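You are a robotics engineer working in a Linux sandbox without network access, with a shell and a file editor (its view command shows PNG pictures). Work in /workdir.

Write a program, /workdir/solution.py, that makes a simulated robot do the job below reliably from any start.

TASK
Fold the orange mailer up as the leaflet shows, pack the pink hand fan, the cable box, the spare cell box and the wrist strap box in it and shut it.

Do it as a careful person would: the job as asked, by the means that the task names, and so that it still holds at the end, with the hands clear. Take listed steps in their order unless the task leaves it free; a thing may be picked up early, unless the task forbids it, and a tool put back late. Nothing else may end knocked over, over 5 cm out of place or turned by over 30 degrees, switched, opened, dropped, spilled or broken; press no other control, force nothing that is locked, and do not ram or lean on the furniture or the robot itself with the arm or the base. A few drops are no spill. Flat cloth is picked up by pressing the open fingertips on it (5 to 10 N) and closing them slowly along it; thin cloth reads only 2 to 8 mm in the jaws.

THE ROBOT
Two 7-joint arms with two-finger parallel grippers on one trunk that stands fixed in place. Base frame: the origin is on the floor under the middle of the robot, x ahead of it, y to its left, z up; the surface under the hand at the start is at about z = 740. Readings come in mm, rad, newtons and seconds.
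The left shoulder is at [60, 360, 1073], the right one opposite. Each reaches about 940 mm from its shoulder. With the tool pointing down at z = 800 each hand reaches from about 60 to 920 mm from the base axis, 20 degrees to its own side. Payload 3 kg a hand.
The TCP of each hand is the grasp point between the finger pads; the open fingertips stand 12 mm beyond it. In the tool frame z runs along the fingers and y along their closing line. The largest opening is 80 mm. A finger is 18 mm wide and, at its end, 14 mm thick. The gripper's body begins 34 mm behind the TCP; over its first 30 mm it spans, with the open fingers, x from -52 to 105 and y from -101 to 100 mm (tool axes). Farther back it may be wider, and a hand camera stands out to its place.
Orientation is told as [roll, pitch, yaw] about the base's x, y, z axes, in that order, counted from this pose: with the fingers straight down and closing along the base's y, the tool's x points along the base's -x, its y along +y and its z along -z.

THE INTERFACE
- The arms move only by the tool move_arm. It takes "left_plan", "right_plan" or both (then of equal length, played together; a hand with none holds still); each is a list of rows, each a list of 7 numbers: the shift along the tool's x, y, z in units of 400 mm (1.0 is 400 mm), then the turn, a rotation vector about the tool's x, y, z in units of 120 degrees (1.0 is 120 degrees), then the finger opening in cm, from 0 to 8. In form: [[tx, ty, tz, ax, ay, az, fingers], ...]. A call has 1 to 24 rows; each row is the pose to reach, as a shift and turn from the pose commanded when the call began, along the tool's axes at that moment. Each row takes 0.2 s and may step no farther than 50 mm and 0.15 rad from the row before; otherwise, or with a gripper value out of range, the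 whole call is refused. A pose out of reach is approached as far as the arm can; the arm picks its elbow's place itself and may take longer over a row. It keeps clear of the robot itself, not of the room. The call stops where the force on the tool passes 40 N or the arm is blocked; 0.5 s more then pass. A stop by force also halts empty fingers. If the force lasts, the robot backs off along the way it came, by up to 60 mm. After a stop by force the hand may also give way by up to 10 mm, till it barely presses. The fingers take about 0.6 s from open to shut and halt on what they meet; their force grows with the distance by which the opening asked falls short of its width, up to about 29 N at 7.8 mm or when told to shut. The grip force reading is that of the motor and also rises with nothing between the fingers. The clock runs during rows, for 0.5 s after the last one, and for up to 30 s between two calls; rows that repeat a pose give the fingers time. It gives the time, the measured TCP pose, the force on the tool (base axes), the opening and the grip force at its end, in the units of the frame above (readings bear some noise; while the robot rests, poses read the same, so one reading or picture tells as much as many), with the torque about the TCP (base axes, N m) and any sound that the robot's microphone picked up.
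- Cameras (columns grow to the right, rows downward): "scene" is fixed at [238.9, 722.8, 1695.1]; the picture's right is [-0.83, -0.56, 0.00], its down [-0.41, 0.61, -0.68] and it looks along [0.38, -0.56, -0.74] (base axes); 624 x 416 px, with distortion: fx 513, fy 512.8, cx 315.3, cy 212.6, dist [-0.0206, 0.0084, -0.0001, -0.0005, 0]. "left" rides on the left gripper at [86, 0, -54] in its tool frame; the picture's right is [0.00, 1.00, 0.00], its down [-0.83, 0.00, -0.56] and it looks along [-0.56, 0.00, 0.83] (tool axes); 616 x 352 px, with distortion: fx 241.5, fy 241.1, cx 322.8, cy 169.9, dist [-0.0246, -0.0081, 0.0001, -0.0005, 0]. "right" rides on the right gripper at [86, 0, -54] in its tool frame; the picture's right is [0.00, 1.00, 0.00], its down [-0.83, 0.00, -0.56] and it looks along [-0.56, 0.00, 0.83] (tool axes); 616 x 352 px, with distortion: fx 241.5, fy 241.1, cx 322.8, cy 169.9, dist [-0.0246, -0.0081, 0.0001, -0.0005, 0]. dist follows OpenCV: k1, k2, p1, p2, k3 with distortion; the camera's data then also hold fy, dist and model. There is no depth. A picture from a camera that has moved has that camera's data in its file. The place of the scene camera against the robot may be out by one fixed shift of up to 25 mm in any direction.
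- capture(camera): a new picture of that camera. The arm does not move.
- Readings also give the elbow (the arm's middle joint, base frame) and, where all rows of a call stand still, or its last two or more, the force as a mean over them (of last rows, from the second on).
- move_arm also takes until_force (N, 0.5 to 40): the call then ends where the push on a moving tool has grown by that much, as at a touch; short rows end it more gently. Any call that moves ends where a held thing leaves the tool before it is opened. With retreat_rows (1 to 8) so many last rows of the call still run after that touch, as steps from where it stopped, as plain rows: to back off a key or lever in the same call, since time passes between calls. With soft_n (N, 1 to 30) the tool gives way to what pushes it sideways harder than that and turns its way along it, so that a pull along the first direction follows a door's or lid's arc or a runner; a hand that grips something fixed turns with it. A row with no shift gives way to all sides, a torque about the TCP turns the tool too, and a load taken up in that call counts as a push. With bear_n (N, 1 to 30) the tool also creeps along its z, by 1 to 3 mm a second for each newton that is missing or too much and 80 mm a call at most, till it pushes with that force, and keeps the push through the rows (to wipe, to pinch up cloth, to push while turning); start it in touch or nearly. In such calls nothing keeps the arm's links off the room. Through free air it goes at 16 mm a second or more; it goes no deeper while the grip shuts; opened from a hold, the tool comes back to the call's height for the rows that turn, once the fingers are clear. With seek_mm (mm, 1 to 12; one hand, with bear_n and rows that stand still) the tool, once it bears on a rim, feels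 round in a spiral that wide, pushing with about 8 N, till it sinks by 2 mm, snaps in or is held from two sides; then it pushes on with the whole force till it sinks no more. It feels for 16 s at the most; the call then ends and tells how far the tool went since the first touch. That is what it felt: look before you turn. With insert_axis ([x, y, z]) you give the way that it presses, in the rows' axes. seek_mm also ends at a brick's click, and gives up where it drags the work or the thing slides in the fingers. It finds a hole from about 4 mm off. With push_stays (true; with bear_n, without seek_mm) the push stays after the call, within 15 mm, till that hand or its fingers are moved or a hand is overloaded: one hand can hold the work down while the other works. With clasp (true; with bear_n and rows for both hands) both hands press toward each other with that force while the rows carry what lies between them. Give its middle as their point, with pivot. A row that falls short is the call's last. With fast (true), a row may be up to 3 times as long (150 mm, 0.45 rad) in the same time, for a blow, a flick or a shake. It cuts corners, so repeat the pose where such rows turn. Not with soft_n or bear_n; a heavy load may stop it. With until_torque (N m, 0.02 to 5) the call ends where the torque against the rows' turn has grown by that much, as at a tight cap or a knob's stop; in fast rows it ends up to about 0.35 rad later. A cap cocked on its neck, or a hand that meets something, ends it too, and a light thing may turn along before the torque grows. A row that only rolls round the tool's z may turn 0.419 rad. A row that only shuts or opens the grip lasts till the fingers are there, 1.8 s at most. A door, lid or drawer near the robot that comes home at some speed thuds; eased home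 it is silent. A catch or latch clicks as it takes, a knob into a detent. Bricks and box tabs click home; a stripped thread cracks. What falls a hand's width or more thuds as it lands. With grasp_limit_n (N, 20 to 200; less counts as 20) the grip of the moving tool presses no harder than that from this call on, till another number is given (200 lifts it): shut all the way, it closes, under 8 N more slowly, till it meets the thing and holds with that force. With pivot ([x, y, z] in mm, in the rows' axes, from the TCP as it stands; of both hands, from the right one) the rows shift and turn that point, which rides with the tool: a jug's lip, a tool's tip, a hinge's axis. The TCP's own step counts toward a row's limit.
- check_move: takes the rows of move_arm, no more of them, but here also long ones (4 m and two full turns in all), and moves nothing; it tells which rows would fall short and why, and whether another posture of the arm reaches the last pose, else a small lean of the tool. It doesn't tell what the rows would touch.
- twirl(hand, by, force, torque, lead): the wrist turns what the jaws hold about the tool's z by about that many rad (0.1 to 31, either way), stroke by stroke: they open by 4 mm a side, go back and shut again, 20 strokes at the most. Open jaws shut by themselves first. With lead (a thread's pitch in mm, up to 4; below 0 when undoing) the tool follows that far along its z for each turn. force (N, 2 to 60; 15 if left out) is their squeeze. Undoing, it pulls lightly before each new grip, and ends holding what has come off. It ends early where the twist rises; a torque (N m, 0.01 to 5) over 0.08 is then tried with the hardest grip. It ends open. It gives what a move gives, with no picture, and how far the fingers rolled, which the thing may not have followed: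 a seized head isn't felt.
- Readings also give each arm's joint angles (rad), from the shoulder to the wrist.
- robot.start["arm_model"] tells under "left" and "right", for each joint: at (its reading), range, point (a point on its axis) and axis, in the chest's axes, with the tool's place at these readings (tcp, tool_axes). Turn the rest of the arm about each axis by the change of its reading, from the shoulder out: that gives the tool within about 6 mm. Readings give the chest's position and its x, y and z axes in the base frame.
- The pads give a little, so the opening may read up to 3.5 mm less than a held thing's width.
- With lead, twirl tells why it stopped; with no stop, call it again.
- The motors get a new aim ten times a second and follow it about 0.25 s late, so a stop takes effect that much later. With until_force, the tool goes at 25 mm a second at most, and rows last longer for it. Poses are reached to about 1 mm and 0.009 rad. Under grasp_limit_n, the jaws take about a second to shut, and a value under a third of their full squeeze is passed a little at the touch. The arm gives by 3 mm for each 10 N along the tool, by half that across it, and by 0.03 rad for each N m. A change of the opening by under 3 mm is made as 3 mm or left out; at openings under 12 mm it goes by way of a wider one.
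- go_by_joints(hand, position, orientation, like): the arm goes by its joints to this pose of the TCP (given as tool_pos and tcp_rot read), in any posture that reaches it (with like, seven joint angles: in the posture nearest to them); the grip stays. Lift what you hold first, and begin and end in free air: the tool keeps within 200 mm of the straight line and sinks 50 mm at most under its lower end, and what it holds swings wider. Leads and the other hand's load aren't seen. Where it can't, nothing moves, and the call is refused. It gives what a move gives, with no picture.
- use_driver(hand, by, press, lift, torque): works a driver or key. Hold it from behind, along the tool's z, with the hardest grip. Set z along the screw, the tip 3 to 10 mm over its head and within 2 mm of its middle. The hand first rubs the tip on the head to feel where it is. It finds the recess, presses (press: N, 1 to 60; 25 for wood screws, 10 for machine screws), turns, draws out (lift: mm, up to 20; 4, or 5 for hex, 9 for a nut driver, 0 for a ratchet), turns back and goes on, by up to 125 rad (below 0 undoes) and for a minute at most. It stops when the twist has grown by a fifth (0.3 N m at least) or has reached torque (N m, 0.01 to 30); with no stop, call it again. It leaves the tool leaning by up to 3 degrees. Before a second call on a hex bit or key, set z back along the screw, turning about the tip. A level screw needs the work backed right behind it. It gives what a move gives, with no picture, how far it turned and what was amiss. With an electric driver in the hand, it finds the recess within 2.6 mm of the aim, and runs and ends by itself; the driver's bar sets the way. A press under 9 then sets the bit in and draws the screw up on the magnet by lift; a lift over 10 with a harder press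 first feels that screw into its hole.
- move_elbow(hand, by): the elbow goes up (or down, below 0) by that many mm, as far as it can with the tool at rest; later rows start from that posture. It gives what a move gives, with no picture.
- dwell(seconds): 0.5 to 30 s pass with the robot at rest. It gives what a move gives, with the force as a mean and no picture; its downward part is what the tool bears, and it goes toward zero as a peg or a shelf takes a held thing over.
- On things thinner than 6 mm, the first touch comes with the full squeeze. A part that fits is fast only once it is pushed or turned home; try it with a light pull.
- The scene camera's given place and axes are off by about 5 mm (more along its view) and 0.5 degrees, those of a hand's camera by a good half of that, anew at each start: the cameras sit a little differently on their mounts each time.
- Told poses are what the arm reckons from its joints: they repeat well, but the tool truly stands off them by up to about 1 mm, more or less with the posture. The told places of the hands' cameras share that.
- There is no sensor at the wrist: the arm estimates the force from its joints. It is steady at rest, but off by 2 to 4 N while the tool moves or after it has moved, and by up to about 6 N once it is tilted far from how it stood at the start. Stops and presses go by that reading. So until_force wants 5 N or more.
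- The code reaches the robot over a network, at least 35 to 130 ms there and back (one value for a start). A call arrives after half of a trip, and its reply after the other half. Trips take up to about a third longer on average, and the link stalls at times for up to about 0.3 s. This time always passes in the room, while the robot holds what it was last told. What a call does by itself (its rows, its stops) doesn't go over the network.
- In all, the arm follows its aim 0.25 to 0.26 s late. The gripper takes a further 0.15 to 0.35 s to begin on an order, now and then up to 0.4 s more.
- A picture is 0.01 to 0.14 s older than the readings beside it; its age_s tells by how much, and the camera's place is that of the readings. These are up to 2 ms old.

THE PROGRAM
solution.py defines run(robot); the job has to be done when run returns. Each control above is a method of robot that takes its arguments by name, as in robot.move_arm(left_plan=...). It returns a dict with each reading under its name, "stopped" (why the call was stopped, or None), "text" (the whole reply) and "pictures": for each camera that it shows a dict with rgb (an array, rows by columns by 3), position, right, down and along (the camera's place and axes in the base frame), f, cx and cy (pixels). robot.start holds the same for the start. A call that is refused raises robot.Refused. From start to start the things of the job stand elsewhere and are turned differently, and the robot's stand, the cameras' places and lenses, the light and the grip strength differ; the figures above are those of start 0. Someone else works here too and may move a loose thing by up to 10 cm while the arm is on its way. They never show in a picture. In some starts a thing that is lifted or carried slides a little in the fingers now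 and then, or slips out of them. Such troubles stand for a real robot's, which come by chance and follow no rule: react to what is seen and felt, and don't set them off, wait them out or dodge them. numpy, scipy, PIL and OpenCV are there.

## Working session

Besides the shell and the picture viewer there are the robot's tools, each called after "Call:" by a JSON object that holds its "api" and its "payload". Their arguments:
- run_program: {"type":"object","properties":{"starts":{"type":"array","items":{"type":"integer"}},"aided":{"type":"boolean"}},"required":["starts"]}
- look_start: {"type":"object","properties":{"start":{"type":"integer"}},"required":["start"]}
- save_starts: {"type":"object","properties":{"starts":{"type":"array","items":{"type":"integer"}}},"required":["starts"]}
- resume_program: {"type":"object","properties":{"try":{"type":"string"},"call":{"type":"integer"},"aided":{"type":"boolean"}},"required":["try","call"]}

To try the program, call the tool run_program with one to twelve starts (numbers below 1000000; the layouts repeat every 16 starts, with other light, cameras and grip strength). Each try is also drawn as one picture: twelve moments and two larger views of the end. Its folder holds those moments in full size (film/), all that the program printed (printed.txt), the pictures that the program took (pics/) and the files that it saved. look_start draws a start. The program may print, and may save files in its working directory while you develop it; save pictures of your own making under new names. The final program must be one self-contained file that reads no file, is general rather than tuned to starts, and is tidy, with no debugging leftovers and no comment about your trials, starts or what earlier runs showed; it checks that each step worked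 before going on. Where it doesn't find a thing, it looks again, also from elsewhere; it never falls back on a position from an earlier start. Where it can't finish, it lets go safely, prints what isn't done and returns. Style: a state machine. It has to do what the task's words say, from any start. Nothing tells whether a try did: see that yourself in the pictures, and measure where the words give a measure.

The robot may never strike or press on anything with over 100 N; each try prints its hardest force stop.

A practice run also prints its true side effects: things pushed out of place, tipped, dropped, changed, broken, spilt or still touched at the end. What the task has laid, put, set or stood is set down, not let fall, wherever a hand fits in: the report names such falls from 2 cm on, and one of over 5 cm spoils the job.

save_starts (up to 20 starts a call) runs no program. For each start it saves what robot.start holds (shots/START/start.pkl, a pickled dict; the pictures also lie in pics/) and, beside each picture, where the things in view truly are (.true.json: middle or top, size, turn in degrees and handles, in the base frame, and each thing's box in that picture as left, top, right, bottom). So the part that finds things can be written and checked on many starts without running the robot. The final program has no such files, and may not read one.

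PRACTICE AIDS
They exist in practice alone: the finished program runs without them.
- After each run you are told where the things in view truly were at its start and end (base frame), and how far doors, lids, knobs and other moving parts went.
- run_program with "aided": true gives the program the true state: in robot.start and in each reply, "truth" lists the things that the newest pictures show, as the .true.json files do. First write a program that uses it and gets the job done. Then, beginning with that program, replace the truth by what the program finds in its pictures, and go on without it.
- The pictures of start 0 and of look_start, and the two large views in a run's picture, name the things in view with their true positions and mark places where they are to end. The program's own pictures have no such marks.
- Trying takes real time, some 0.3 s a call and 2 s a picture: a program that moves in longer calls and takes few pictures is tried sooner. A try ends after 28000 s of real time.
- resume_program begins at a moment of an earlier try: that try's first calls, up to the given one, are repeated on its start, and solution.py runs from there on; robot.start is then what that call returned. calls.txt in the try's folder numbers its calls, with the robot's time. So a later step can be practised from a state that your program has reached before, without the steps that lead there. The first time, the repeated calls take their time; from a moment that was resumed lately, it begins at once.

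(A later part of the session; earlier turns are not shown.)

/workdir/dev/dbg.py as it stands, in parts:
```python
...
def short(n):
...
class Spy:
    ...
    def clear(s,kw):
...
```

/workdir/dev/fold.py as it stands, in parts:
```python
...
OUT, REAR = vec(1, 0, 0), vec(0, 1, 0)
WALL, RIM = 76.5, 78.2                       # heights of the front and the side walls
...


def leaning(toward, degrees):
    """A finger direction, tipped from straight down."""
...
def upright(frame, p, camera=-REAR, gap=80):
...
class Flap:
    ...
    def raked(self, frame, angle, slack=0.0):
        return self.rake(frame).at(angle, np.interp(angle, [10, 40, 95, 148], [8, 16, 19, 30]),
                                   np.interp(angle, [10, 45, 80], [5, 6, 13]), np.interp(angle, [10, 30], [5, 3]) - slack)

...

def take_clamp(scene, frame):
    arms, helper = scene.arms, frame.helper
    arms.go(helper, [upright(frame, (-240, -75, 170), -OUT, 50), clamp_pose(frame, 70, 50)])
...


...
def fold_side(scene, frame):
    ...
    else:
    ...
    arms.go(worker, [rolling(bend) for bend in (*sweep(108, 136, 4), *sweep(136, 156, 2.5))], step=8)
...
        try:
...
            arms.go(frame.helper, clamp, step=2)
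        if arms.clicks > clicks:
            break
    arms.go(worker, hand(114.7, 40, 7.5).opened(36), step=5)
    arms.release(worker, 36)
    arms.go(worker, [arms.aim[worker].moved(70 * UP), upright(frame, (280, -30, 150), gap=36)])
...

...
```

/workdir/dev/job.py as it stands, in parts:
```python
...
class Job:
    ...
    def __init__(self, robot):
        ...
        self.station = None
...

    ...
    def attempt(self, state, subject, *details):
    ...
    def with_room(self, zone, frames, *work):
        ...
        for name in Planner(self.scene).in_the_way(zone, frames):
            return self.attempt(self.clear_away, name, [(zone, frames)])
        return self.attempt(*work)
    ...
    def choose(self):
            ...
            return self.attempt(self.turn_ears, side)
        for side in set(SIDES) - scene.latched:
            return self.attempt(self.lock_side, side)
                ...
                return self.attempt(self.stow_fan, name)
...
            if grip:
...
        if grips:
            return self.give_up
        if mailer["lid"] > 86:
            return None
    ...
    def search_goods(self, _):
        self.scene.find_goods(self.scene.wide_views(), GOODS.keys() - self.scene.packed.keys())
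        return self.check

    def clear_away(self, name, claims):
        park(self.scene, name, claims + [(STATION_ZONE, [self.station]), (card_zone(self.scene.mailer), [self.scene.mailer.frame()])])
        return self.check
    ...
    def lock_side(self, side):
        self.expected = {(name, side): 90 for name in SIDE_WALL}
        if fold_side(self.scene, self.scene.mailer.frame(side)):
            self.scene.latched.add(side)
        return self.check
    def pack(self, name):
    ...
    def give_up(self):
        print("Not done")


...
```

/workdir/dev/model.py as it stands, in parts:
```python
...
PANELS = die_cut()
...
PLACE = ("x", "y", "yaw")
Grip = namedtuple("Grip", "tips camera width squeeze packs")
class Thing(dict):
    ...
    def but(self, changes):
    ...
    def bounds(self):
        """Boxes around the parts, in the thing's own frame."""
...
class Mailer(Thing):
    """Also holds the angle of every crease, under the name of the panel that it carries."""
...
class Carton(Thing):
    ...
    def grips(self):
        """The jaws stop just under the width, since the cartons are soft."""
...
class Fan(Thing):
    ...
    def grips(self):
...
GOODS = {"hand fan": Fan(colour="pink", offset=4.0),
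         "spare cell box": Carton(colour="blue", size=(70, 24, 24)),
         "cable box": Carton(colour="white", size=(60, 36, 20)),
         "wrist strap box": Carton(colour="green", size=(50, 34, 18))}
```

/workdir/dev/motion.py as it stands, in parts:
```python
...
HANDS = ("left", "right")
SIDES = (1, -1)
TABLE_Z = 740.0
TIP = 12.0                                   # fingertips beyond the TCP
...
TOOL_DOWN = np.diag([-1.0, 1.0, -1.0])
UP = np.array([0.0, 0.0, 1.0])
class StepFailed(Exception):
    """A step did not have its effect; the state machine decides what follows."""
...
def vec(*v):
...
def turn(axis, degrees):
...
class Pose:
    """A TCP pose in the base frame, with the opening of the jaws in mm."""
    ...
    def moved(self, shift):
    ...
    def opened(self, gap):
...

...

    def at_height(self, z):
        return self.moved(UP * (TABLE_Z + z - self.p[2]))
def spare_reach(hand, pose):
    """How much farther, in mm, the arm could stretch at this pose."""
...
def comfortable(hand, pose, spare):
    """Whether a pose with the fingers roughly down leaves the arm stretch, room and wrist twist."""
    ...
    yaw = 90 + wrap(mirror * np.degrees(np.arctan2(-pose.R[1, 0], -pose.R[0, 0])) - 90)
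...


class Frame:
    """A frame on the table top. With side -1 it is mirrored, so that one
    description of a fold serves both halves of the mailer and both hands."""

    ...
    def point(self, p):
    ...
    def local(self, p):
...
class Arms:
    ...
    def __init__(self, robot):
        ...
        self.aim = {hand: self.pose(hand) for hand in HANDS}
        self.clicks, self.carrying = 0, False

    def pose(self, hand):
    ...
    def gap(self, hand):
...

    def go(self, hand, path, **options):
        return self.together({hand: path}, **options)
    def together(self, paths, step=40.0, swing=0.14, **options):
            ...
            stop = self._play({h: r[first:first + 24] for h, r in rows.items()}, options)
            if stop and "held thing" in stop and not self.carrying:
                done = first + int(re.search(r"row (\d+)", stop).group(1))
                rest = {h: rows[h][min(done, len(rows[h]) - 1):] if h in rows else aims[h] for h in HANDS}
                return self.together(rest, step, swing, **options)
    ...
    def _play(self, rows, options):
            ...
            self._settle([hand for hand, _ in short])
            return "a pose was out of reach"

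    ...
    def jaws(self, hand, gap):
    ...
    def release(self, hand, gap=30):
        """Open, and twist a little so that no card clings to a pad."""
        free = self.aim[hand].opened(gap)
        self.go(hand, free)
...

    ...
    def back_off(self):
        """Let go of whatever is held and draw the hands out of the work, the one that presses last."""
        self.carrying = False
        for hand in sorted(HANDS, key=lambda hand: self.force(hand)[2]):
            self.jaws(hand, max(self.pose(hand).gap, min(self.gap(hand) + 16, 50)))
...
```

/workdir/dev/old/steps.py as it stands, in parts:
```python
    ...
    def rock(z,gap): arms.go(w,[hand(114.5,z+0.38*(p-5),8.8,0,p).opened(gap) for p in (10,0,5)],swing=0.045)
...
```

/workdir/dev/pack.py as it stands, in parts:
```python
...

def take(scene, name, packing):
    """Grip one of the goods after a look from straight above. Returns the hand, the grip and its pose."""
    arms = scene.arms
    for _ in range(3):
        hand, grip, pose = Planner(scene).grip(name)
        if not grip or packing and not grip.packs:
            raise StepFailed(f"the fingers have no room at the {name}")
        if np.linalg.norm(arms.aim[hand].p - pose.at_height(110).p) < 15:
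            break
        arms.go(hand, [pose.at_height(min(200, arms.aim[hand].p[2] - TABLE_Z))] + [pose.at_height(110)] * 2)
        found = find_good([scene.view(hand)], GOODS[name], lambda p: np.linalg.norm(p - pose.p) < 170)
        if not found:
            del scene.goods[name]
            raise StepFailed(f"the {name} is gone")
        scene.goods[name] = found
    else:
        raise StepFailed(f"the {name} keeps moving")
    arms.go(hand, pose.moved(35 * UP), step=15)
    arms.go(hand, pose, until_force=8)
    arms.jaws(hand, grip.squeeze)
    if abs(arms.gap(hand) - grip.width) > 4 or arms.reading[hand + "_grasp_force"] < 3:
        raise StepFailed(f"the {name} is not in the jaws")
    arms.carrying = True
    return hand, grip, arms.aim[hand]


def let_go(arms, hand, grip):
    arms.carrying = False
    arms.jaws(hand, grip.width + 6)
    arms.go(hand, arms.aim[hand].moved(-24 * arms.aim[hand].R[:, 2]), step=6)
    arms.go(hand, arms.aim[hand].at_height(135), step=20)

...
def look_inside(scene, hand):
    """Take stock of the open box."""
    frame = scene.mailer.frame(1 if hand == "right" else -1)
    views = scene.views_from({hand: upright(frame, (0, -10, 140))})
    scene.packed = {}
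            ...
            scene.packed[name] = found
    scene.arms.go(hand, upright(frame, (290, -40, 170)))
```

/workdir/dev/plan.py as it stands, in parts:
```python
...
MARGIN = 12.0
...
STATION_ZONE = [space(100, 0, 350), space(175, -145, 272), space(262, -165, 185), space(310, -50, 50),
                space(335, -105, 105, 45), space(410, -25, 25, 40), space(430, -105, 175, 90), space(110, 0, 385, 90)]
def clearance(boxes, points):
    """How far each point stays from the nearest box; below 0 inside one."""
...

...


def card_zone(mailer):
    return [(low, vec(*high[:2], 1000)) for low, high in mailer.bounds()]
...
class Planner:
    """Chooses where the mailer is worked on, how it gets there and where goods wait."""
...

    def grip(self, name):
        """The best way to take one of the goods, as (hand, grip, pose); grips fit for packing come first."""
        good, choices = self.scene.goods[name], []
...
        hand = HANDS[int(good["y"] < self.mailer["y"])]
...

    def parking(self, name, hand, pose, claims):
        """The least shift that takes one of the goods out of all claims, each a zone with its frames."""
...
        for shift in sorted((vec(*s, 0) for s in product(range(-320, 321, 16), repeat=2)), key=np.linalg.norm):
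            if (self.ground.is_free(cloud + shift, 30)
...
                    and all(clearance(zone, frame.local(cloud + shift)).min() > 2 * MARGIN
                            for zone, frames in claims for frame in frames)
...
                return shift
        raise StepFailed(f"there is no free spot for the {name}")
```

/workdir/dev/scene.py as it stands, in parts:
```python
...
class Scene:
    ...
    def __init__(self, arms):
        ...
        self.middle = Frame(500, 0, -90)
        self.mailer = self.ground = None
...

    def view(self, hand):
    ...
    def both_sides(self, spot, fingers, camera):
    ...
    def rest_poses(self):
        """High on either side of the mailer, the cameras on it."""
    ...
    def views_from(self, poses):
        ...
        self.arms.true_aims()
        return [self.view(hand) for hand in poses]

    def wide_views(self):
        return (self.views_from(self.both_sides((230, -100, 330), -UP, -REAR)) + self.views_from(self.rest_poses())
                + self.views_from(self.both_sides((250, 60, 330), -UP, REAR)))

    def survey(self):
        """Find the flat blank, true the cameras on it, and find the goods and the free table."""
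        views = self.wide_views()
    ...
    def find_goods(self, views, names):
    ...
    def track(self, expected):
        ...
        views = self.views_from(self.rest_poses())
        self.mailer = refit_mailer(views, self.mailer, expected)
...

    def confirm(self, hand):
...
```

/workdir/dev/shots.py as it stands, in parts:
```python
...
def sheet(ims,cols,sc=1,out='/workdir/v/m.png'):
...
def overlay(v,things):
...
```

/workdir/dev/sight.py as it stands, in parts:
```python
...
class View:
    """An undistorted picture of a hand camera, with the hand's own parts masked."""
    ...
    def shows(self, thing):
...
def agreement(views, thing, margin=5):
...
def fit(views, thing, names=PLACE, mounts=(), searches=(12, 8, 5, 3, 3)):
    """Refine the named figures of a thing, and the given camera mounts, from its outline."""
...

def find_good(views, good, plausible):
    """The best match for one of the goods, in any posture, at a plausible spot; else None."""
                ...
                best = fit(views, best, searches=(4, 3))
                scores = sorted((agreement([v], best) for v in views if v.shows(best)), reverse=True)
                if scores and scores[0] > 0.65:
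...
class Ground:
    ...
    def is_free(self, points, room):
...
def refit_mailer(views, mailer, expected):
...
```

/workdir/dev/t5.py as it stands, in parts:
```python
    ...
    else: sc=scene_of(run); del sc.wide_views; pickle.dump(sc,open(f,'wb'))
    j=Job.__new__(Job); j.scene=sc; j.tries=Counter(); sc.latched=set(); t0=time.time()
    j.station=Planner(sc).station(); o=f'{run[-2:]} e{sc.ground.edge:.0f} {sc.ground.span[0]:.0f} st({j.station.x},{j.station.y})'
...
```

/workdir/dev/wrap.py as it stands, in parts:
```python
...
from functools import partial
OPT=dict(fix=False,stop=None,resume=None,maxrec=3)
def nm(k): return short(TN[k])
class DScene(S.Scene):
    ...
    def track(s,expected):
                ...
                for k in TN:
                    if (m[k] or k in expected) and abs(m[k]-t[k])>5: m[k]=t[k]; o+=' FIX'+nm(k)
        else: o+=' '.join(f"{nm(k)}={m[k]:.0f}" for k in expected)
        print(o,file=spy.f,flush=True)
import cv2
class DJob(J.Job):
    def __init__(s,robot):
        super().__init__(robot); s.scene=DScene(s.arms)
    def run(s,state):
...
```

```bash
cd /workdir/dev
python - <<'E'
p='fold.py'; s=open(p).read()
a=s.index('    def rock():'); b=s.index('    take_clamp(scene, frame)\n    clamp =')
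s=s[:a]+s[b:]
a=s.index('    arms.go(worker, hand(115, 38, 18), step=3)'); b=s.index('    arms.release(worker, 36)')
s=s[:a]+'''    arms.go(worker, hand(115, 36, 18), step=3)
    clicks, pressed = arms.clicks, hand(114.7, 25.5, DOUBLE_WALL)
    for pinch in (DOUBLE_WALL, 7, 5.5, 4, 4):
        try:
            arms.go(worker, [hand(114.7, 36.5, pinch)] * 5, step=2)
            arms.jaws(worker, DOUBLE_WALL)
            arms.go(worker, pressed, step=1.5)
            # Rocking lets the pinched wall slide between the pads.
            arms.go(worker, [pressed.turned(REAR, a) for a in (2.5, -2.5, 2.5, -2.5, 0)], swing=0.03)
        except StepFailed:                   # both hands still hold on, so nothing has shifted
            arms.go(frame.helper, clamp, step=2)
        if arms.clicks > clicks:
            break
    arms.go(worker, hand(114.7, 40, 7.5).opened(36), step=5)
'''+s[b:]
s=s.replace("WALL, RIM = 76.5, 78.2                       # heights of the front and the side walls\n","WALL, RIM = 76.5, 78.2                       # heights of the front and the side walls\nDOUBLE_WALL = 9.4\n")
s=s.replace("[8, 16, 19, 35]","[8, 16, 19, 30]")
open(p,'w').write(s)

p='motion.py'; s=open(p).read()
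s=s.replace('''    def at_height(self, z):''','''    def turned(self, axis, degrees):
        return Pose(self.p, self.R @ turn(axis, degrees), self.gap)

    def at_height(self, z):''')
s=s.replace('''        twisted = Pose(free.p, free.R @ turn(UP, 10), gap)
        self.go(hand, free)
        self.go(hand, [twisted, twisted, free])''','''        self.go(hand, free)
        self.go(hand, [free.turned(UP, 10), free.turned(UP, 10), free])''')
a=s.index('    return (spare_reach(hand, pose) > spare and np.linalg'); b=s.index('\n\nclass Frame')
s=s[:a]+'''    radius = np.linalg.norm(wrist)
    bent_back = np.degrees(np.arccos(min(1, -pose.R[2, 2]))) * (pose.R[:2, 2] @ wrist > 0)
    return (spare_reach(hand, pose) > spare and radius > 303 + spare / 2 and wrist[0] > 170 + spare
            and bent_back < radius / 10 - 3 and -80 < yaw < 260 and -105 < yaw - bearing < 195)
'''+s[b:]
open(p,'w').write(s)

p='plan.py'; s=open(p).read()
a=s.index('    def grip(self, name):')
s=s[:a]+'''    def grip(self, name):
        """The best way to take one of the goods, as (hand, grip, pose); grips fit for packing come first."""
        good, choices = self.scene.goods[name], []
        others = np.vstack([self.ground.obstacles, self.mailer.cloud(), *(c for n, c in self.clouds.items() if n != name)])
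        hand = HANDS[int(good["y"] < self.mailer["y"])]
        for grip, play, lean in product(good.grips(), (28, 12), (0, 12, -12, 24, -24)):
            pose = good.frame().pose(grip.tips, leaning(grip.camera, lean), grip.camera, min(80, grip.width + play))
            if comfortable(hand, pose, 0) and clearance(hand_parts(pose.gap), (others - pose.p) @ pose.R).min() > 3:
                grip = grip._replace(packs=grip.packs and not lean)
                choices.append(((not grip.packs, abs(lean), -play, pose.R[0, 0]), hand, grip, pose))
        return min(choices, key=lambda choice: choice[0], default=(None,) * 4)[1:]

    def parking(self, name, hand, pose, claims):
        """The least shift that takes one of the goods out of all claims, each a zone with its frames."""
        cloud, card = self.clouds[name], self.mailer.bounds()
        others = [good for other, good in self.scene.goods.items() if other != name]
        for shift in sorted((vec(*s, 0) for s in product(range(-320, 321, 16), repeat=2)), key=np.linalg.norm):
            if (self.ground.is_free(cloud + shift, 30)
                    and comfortable(hand, pose.moved(shift), 10) and comfortable(hand, Pose(pose.p + shift, TOOL_DOWN, 0), 40)
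                    and all(clearance(good.bounds(), good.frame().local(cloud + shift)).min() > 36 for good in others)
                    and all(clearance(zone, frame.local(cloud + shift)).min() > 2 * MARGIN
                            for zone, frames in claims for frame in frames)
                    and all(clearance(card, self.mailer.frame().local(cloud + t * shift)).min() > MARGIN for t in (0.4, 0.7))):
                return shift
        raise StepFailed(f"there is no free spot for the {name}")
'''
s=s.replace('''def card_zone(mailer):''','''def hand_parts(gap):
    """Boxes in the tool frame around fingers, body, socket and camera, and the room above them."""
    return [((-9, -gap / 2 - 15, -40), (9, gap / 2 + 15, TIP)), ((-31, -101, -300), (31, 101, -34)),
            ((-52, -18, -300), (0, 18, -45)), ((0, -16, -300), (105, 16, -47))]


def card_zone(mailer):''')
open(p,'w').write(s)

p='job.py'; s=open(p).read()
s=s.replace('''        for name in GOODS:
            if name in scene.goods:
                return self.attempt(self.pack, name)
''','''        grips = {name: planner.grip(name)[1] for name in GOODS if name in scene.goods}
        for name, grip in grips.items():
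            if grip:
                return self.attempt(self.pack, name) if grip.packs else self.attempt(self.clear_away, name, [])
        if grips:
            return self.give_up
''')
s=s.replace("name, [(zone, frames), (STATION_ZONE, [self.station])])","name, [(zone, frames)])")
s=s.replace("claims + [(card_zone(self.scene.mailer), [self.scene.mailer.frame()])])","claims + [(STATION_ZONE, [self.station]), (card_zone(self.scene.mailer), [self.scene.mailer.frame()])])")
s=s.replace("self.expected, self.latched, self.tries = {}, set(), Counter()","self.expected, self.tries = {}, Counter()").replace("set(SIDES) - self.latched","set(SIDES) - scene.latched").replace("self.latched.add","self.scene.latched.add")
open(p,'w').write(s)
p='scene.py'; s=open(p).read()
s=s.replace("self.goods, self.packed = {}, {}","self.goods, self.packed, self.latched = {}, {}, set()")
s=s.replace('''        self.mailer = refit_mailer(views, self.mailer, expected)
''','''        self.mailer = refit_mailer(views, self.mailer, expected)
        self.latched = {side for side in self.latched if self.mailer["outer", side] > 78}
        self.mailer.update({(name, side): 90 for name in SIDE_WALL for side in self.latched})
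''')
open(p,'w').write(s)
p='model.py'; s=open(p).read()
s=s.replace('PLACE = (','SIDE_WALL = ("outer", "rim", "inner", "back ear", "front ear")\nPLACE = (')
open(p,'w').write(s)
p='job.py'; s=open(p).read()
s=s.replace('for name in ("outer", "rim", "inner", "back ear", "front ear")}','for name in SIDE_WALL}')
open(p,'w').write(s)
s=open('t5.py').read().replace(" j.latched=set();"," sc.latched=set();"); open('t5.py','w').write(s)
E
cat >> shots.py <<'E'
def views(run,pred=lambda p:True):
    out=[]
    for f in sorted(glob.glob(f'/workdir/runs/{run}/view*.pkl')):
        p=pickle.load(open(f,'rb')); p['n']=int(f.split('view')[-1][:-4]); p['run']=f.split('/')[-2]
        if pred(p): p['rgb']=cv2.imdecode(p['png'],1); p['v']=View(p,Pose(*p['tool']),p['mount']); p['M']=Mailer(p['mailer']); out.append(p)
    return out
E
cat > t7.py <<'E'
from shots import *
P=views('058_start24',lambda p:p['tag']=='confirm' and p['n']<165)+views('059_start24',lambda p:p['expected'] is None and p['tag']!='confirm')
ims=[]
for p in P:
    v=p['v']; M=p['M']
    if p['tag']=='confirm':
        m=fit([v],M); print(p['n'],p['state'],np.round([m[k]-M[k] for k in PLACE],1),[round(float(agreement([v],M.but({'x':M['x']+dx,'y':M['y']+dy}),30)),2) for dx,dy in ((0,0),(20,0),(0,20),(-20,0),(0,-20))])
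        ims.append(overlay(v,[M]))
    else: ims.append(overlay(v,[]))
sheet(ims[:16],4,0.65)
E
python t7.py
```

```text
14 raise_flap(front) [-2.  -1.6  0.2] [0.96, 0.68, 0.82, 0.69, 0.79]
32 move_mailer(front) [-0.3 -2.2 -0.2] [0.98, 0.86, 0.91, 0.81, 0.92]
43 raise_flap(tuck) [-1.7 -1.6 -0.1] [0.93, 0.53, 0.76, 0.68, 0.68]
62 move_mailer(front) [ 0.9  3.9 -0.4] [0.98, 0.88, 0.93, 0.84, 0.91]
86 raise_back(1) [ 0.1 -3.   0.1] [0.98, 0.83, 0.92, 0.81, 0.79]
109 turn_ears(1) [ 0.9 -0.1 -0.1] [0.7, 0.64, 0.63, 0.6, 0.65]
134 turn_ears(-1) [1.9 0.3 0.5] [0.92, 0.74, 0.87, 0.66, 0.81]
159 lock_side(1) [ 0.3 -0.5 -0.2] [0.96, 0.74, 0.86, 0.69, 0.85]
```

View /workdir/v/m.png

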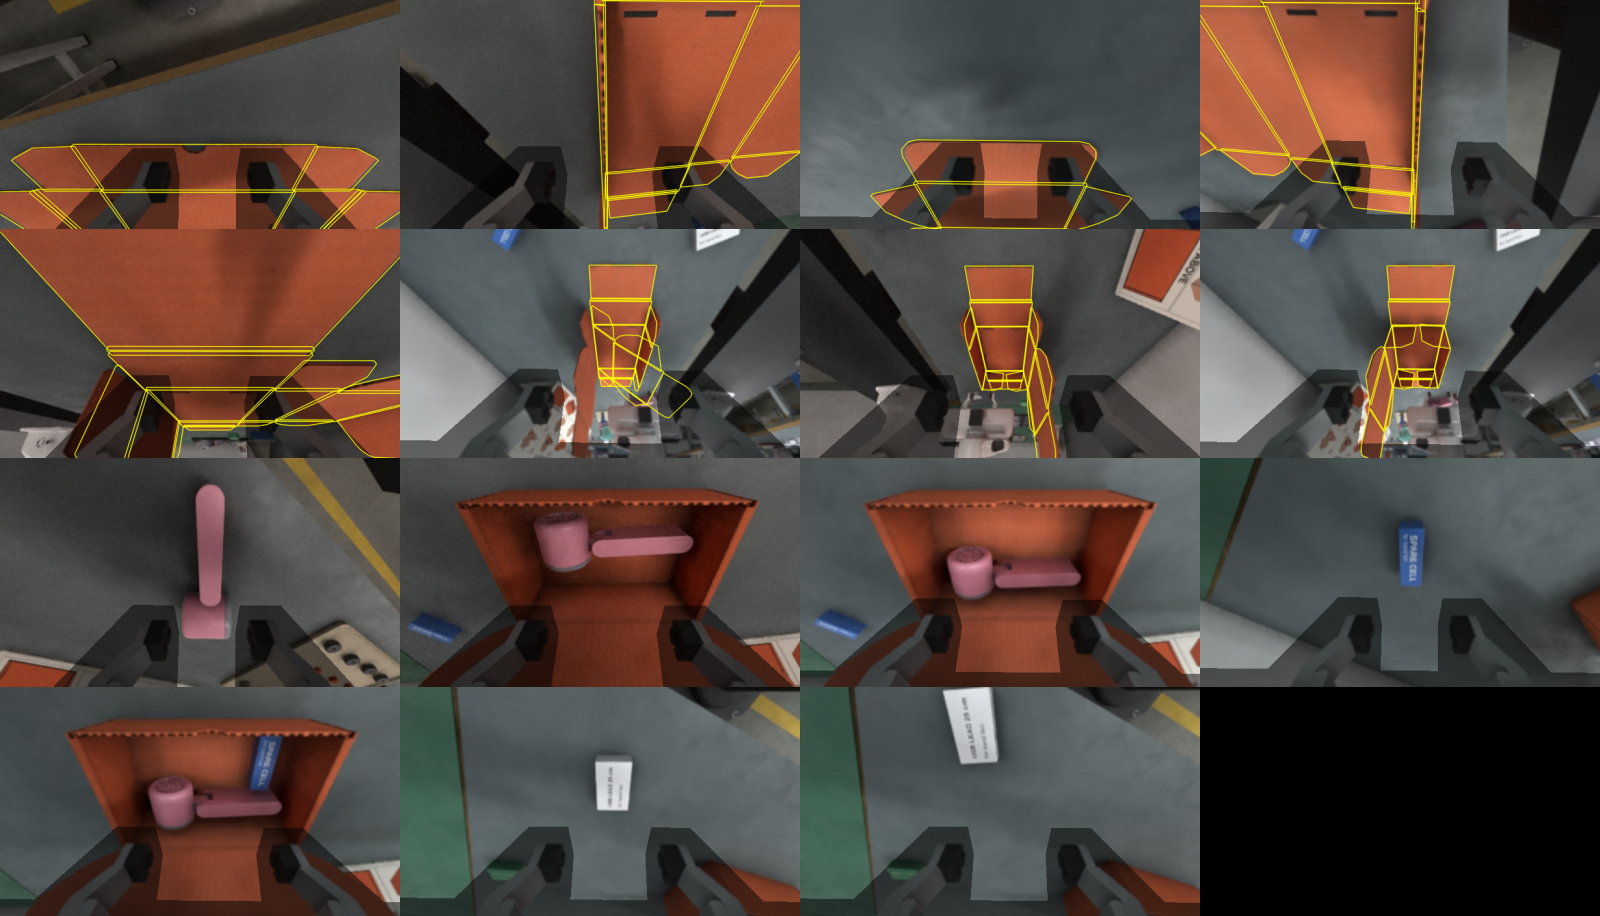

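```bash
cd /workdir/dev; python - <<'E'
p='motion.py'; s=open(p).read()
s=s.replace("        self.clicks, self.carrying = 0, False\n","        self.clicks = 0\n        self.trails = {}                     # the way that each loaded hand has come\n")
s=s.replace('''            if stop and "held thing" in stop and not self.carrying:
                done = first + int(re.search(r"row (\\d+)", stop).group(1))
''','''            row = re.search(r"row (\\d+)", stop or "")
            done = first + (int(row.group(1)) if row else 1 if stop else 24)
            for hand, trail in self.trails.items():
                trail += rows.get(hand, [])[first:done - bool(stop)]
            if stop and "held thing" in stop and not self.trails:
''')
s=s.replace('''            return "a pose was out of reach"''','''            return f"row {short[0][1]} was out of reach"''')
s=s.replace('''        """Let go of whatever is held and draw the hands out of the work, the one that presses last."""
        self.carrying = False
''','''        """Put back what is carried, let go and draw the hands out of the work, the one that presses last."""
        trails, self.trails = self.trails, {}
        for hand, trail in trails.items():
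            if self.holds(hand):
                self.go(hand, trail[::-1], step=12)
''')
s=s.replace('''    def go(self, hand, path''','''    def holds(self, hand):
        return self.reading[hand + "_grasp_force"] > 3.5 and self.gap(hand) > self.aim[hand].gap + 1

    def go(self, hand, path''')
open(p,'w').write(s)

p='pack.py'; s=open(p).read()
a=s.index('def take('); b=s.index('def let_go')
s=s[:a]+'''def take(scene, name, packing):
    """Grip one of the goods, looking at it on the way down. Returns the hand, the grip and its pose."""
    arms, lift, looks = scene.arms, 90, 0
    while True:
        hand, grip, pose = Planner(scene).grip(name)
        if not grip or packing and not grip.packs:
            raise StepFailed(f"the hand can't get at the {name}")
        if not lift:
            break
        if looks == 0:
            arms.go(hand, pose.at_height(200))
        if lift > 50:
            arms.go(hand, arms.aim[hand].at_height(pose.p[2] - TABLE_Z + lift))
        arms.go(hand, [pose.moved(lift * UP)] * 3, step=25)
        before, looks = scene.goods.pop(name), looks + 1
        found = find_good([scene.view(hand)], GOODS[name], lambda p: np.linalg.norm(p - pose.p) < 170, whole=False)
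        if not found or looks > 6:
            raise StepFailed(f"the {name} is no longer there")
        scene.goods[name] = found
        still = np.linalg.norm(found.frame().origin - before.frame().origin) < 8
        lift = 90 if not still else 36 if lift > 50 else 0
    arms.go(hand, pose.moved(32 * UP))
    arms.go(hand, pose, until_force=8)
    arms.jaws(hand, grip.squeeze)
    if not arms.holds(hand) or abs(arms.gap(hand) - grip.width) > 4:
        raise StepFailed(f"the {name} is not in the jaws")
    arms.trails[hand] = [arms.aim[hand]]
    return hand, grip, arms.aim[hand]


'''+s[b:]
s=s.replace("    arms.carrying = False\n","    arms.trails.clear()\n")
s=s.replace("upright(frame, (0, -10, 140))})","upright(frame, (15, -50, 140), OUT)})")
s=s.replace('''    views = scene.views_from({hand: upright''','''    scene.arms.go(hand, Pose(frame.point((0, -50, 150)), scene.arms.aim[hand].R, 80))
    views = scene.views_from({hand: upright''')
s=s.replace("upright(frame, (290, -40, 170)))","upright(frame, (270, -50, 200), OUT))")
open(p,'w').write(s)

p='sight.py'; s=open(p).read()
s=s.replace("def find_good(views, good, plausible):","def find_good(views, good, plausible, whole=True):")
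s=s.replace("for v in views if v.shows(best)), reverse=True)","for v in views if v.shows(best) or not whole), reverse=True)")
open(p,'w').write(s)

p='scene.py'; s=open(p).read()
s=s.replace('''        self.view(hand)
''','''        views = [self.view(hand)]
        shift = fit(views, self.mailer).frame().origin - self.mailer.frame().origin
        if np.linalg.norm(shift) > 9 or agreement(views, self.mailer, 30) < 0.75:
            raise StepFailed("the mailer has been moved")
''')
s=s.replace('''    def wide_views(self):
        return (self.views_from(self.both_sides((230, -100, 330), -UP, -REAR)) + self.views_from(self.rest_poses())
                + self.views_from(self.both_sides((250, 60, 330), -UP, REAR)))
''','''    def wide_views(self):
        """Pictures of the whole table, taken from other places each time."""
        x, y = next(self.viewpoints)
        return (self.views_from(self.both_sides((230 + x, y - 100, 330), -UP, -REAR)) + self.views_from(self.rest_poses())
                + self.views_from(self.both_sides((250 + x, y + 60, 330), -UP, REAR)))
''')
s=s.replace("        self.mailer = self.ground = None\n","        self.viewpoints = cycle([(0, 0), (110, 0), (50, 70), (170, 40)])\n        self.mailer = self.ground = None\n")
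s="from itertools import cycle\n"+s
open(p,'w').write(s)

p='job.py'; s=open(p).read()
s=s.replace('''        self.scene.find_goods(self.scene.wide_views(), GOODS.keys() - self.scene.packed.keys())
''','''        scene = self.scene
        if len(scene.latched) == 2:
            self.arms.go("right", upright(scene.mailer.frame(), (270, -50, 200), OUT))
            look_inside(scene, "right")
        scene.find_goods(scene.wide_views(), GOODS.keys() - scene.packed.keys())
''')
s=s.replace('''        print("Not done")
''','''        scene, undone = self.scene, []
        if len(scene.latched) < 2:
            undone.append("the mailer is not folded up")
        undone += [f"the {name} is not packed" for name in GOODS if name not in scene.packed]
        print("Not done:", ", ".join(undone + ["the mailer is not shut"]))
        with suppress(StepFailed, self.arms.robot.Refused):
            self.arms.back_off()
''')
s="from contextlib import suppress\n"+s
open(p,'w').write(s)

p='wrap.py'; s=open(p).read()
s=s.replace("if (m[k] or k in expected) and abs(m[k]-t[k])>5:","if (m[k] or k in expected) and abs(m[k]-t[k])>14:")
s=s.replace('''        print(o,file=spy.f,flush=True)
import cv2''','''        for n,g in s.packed.items(): o+=f" {n[:4]}{np.round(m.frame().local(g.frame().origin)[:2]).astype(int).tolist()}" if 'pack' in spy.state or 'stow' in spy.state else ''
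        print(o,file=spy.f,flush=True)
import pack
_c=pack.carry_to
def carry_to(arms,hand,frame,pose):
    _c(arms,hand,frame,pose); DJob.me.scene.view(hand)
pack.carry_to=carry_to
import cv2''').replace("s.scene=DScene(s.arms)","s.scene=DScene(s.arms); DJob.me=s").replace("maxrec=3","maxrec=4")
open(p,'w').write(s)
E
cat > ../solution.py <<'E'
import sys
sys.path.insert(0,'/workdir/dev')
from wrap import run,OPT
OPT.update(fix=True)
E
python -c "import wrap"; python -m pyflakes *.py 2>/dev/null | head -3; python t5.py 054_start{16,17,18,19,20,21,22,23}
```

```text
16 e345 -525 st(500,10) front+1 slide[front r c1 400,-20,-72 h0] tuck-1 park[hand  0,64] slide[front r c1 500,10,-90 h0] park[hand  32,96] 2
17 e350 -525 st(500,20) front+1 slide[front l c1 460,40,-120 h0] tuck+1 slide[front l c1 500,20,-90 h0] park[hand  0,112] 1
18 e395 -525 st(500,30) front+1 slide[front r c1 400,-20,-72 h0] tuck-1 park[hand  16,48] slide[front r c1 500,30,-90 h0] park[hand  80,64] 1
19 e300 -580 st(470,-30) front+1 slide[front r c1 460,10,-120 h0] tuck+1 park[cable -16,-32] slide[front l c1 470,-30,-90 h0] park[hand  96,64] park[cable -16,-96] 2
20 e250 -575 st(440,-70) park[spare -32,-80] front+1 park[hand  0,32] tuck-1 slide[tuck l c1 440,-70,-90 h295] park[hand  0,96] 1
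21 e295 -575 st(500,-10) tuck-1 park[cable 0,-80] slide[tuck l c1 480,-50,-72 h0] front+1 park[hand  0,80] slide[front r c1 500,-10,-90 h0] park[hand  48,96] 2
22 e345 -575 st(500,0) front-1 slide[front l c1 520,-20,-132 h0] tuck+1 park[hand  0,64] slide[front l c1 500,0,-90 h0] park[hand  32,96] 1
23 e245 -525 st(440,0) front-1 tuck+1 slide[front l c1 440,0,-90 h0] park[hand  -48,128] 0
```

```bash
cd /workdir; wc -l dev/*.py; ls
```

```text
   77 dev/dbg.py
  384 dev/fold.py
  163 dev/job.py
   18 dev/kin.py
   11 dev/lay.py
  124 dev/model.py
   12 dev/mont.py
  247 dev/motion.py
  126 dev/pack.py
  134 dev/plan.py
   69 dev/scene.py
   33 dev/shape.py
   43 dev/shots.py
  231 dev/sight.py
   13 dev/t1.py
   16 dev/t2.py
   18 dev/t3.py
    7 dev/t4.py
   32 dev/t5.py
    6 dev/t6.py
   10 dev/t7.py
   26 dev/util.py
   61 dev/wrap.py
 1861 total
dev
pics
runs
shots
solution.py
start0
v
```

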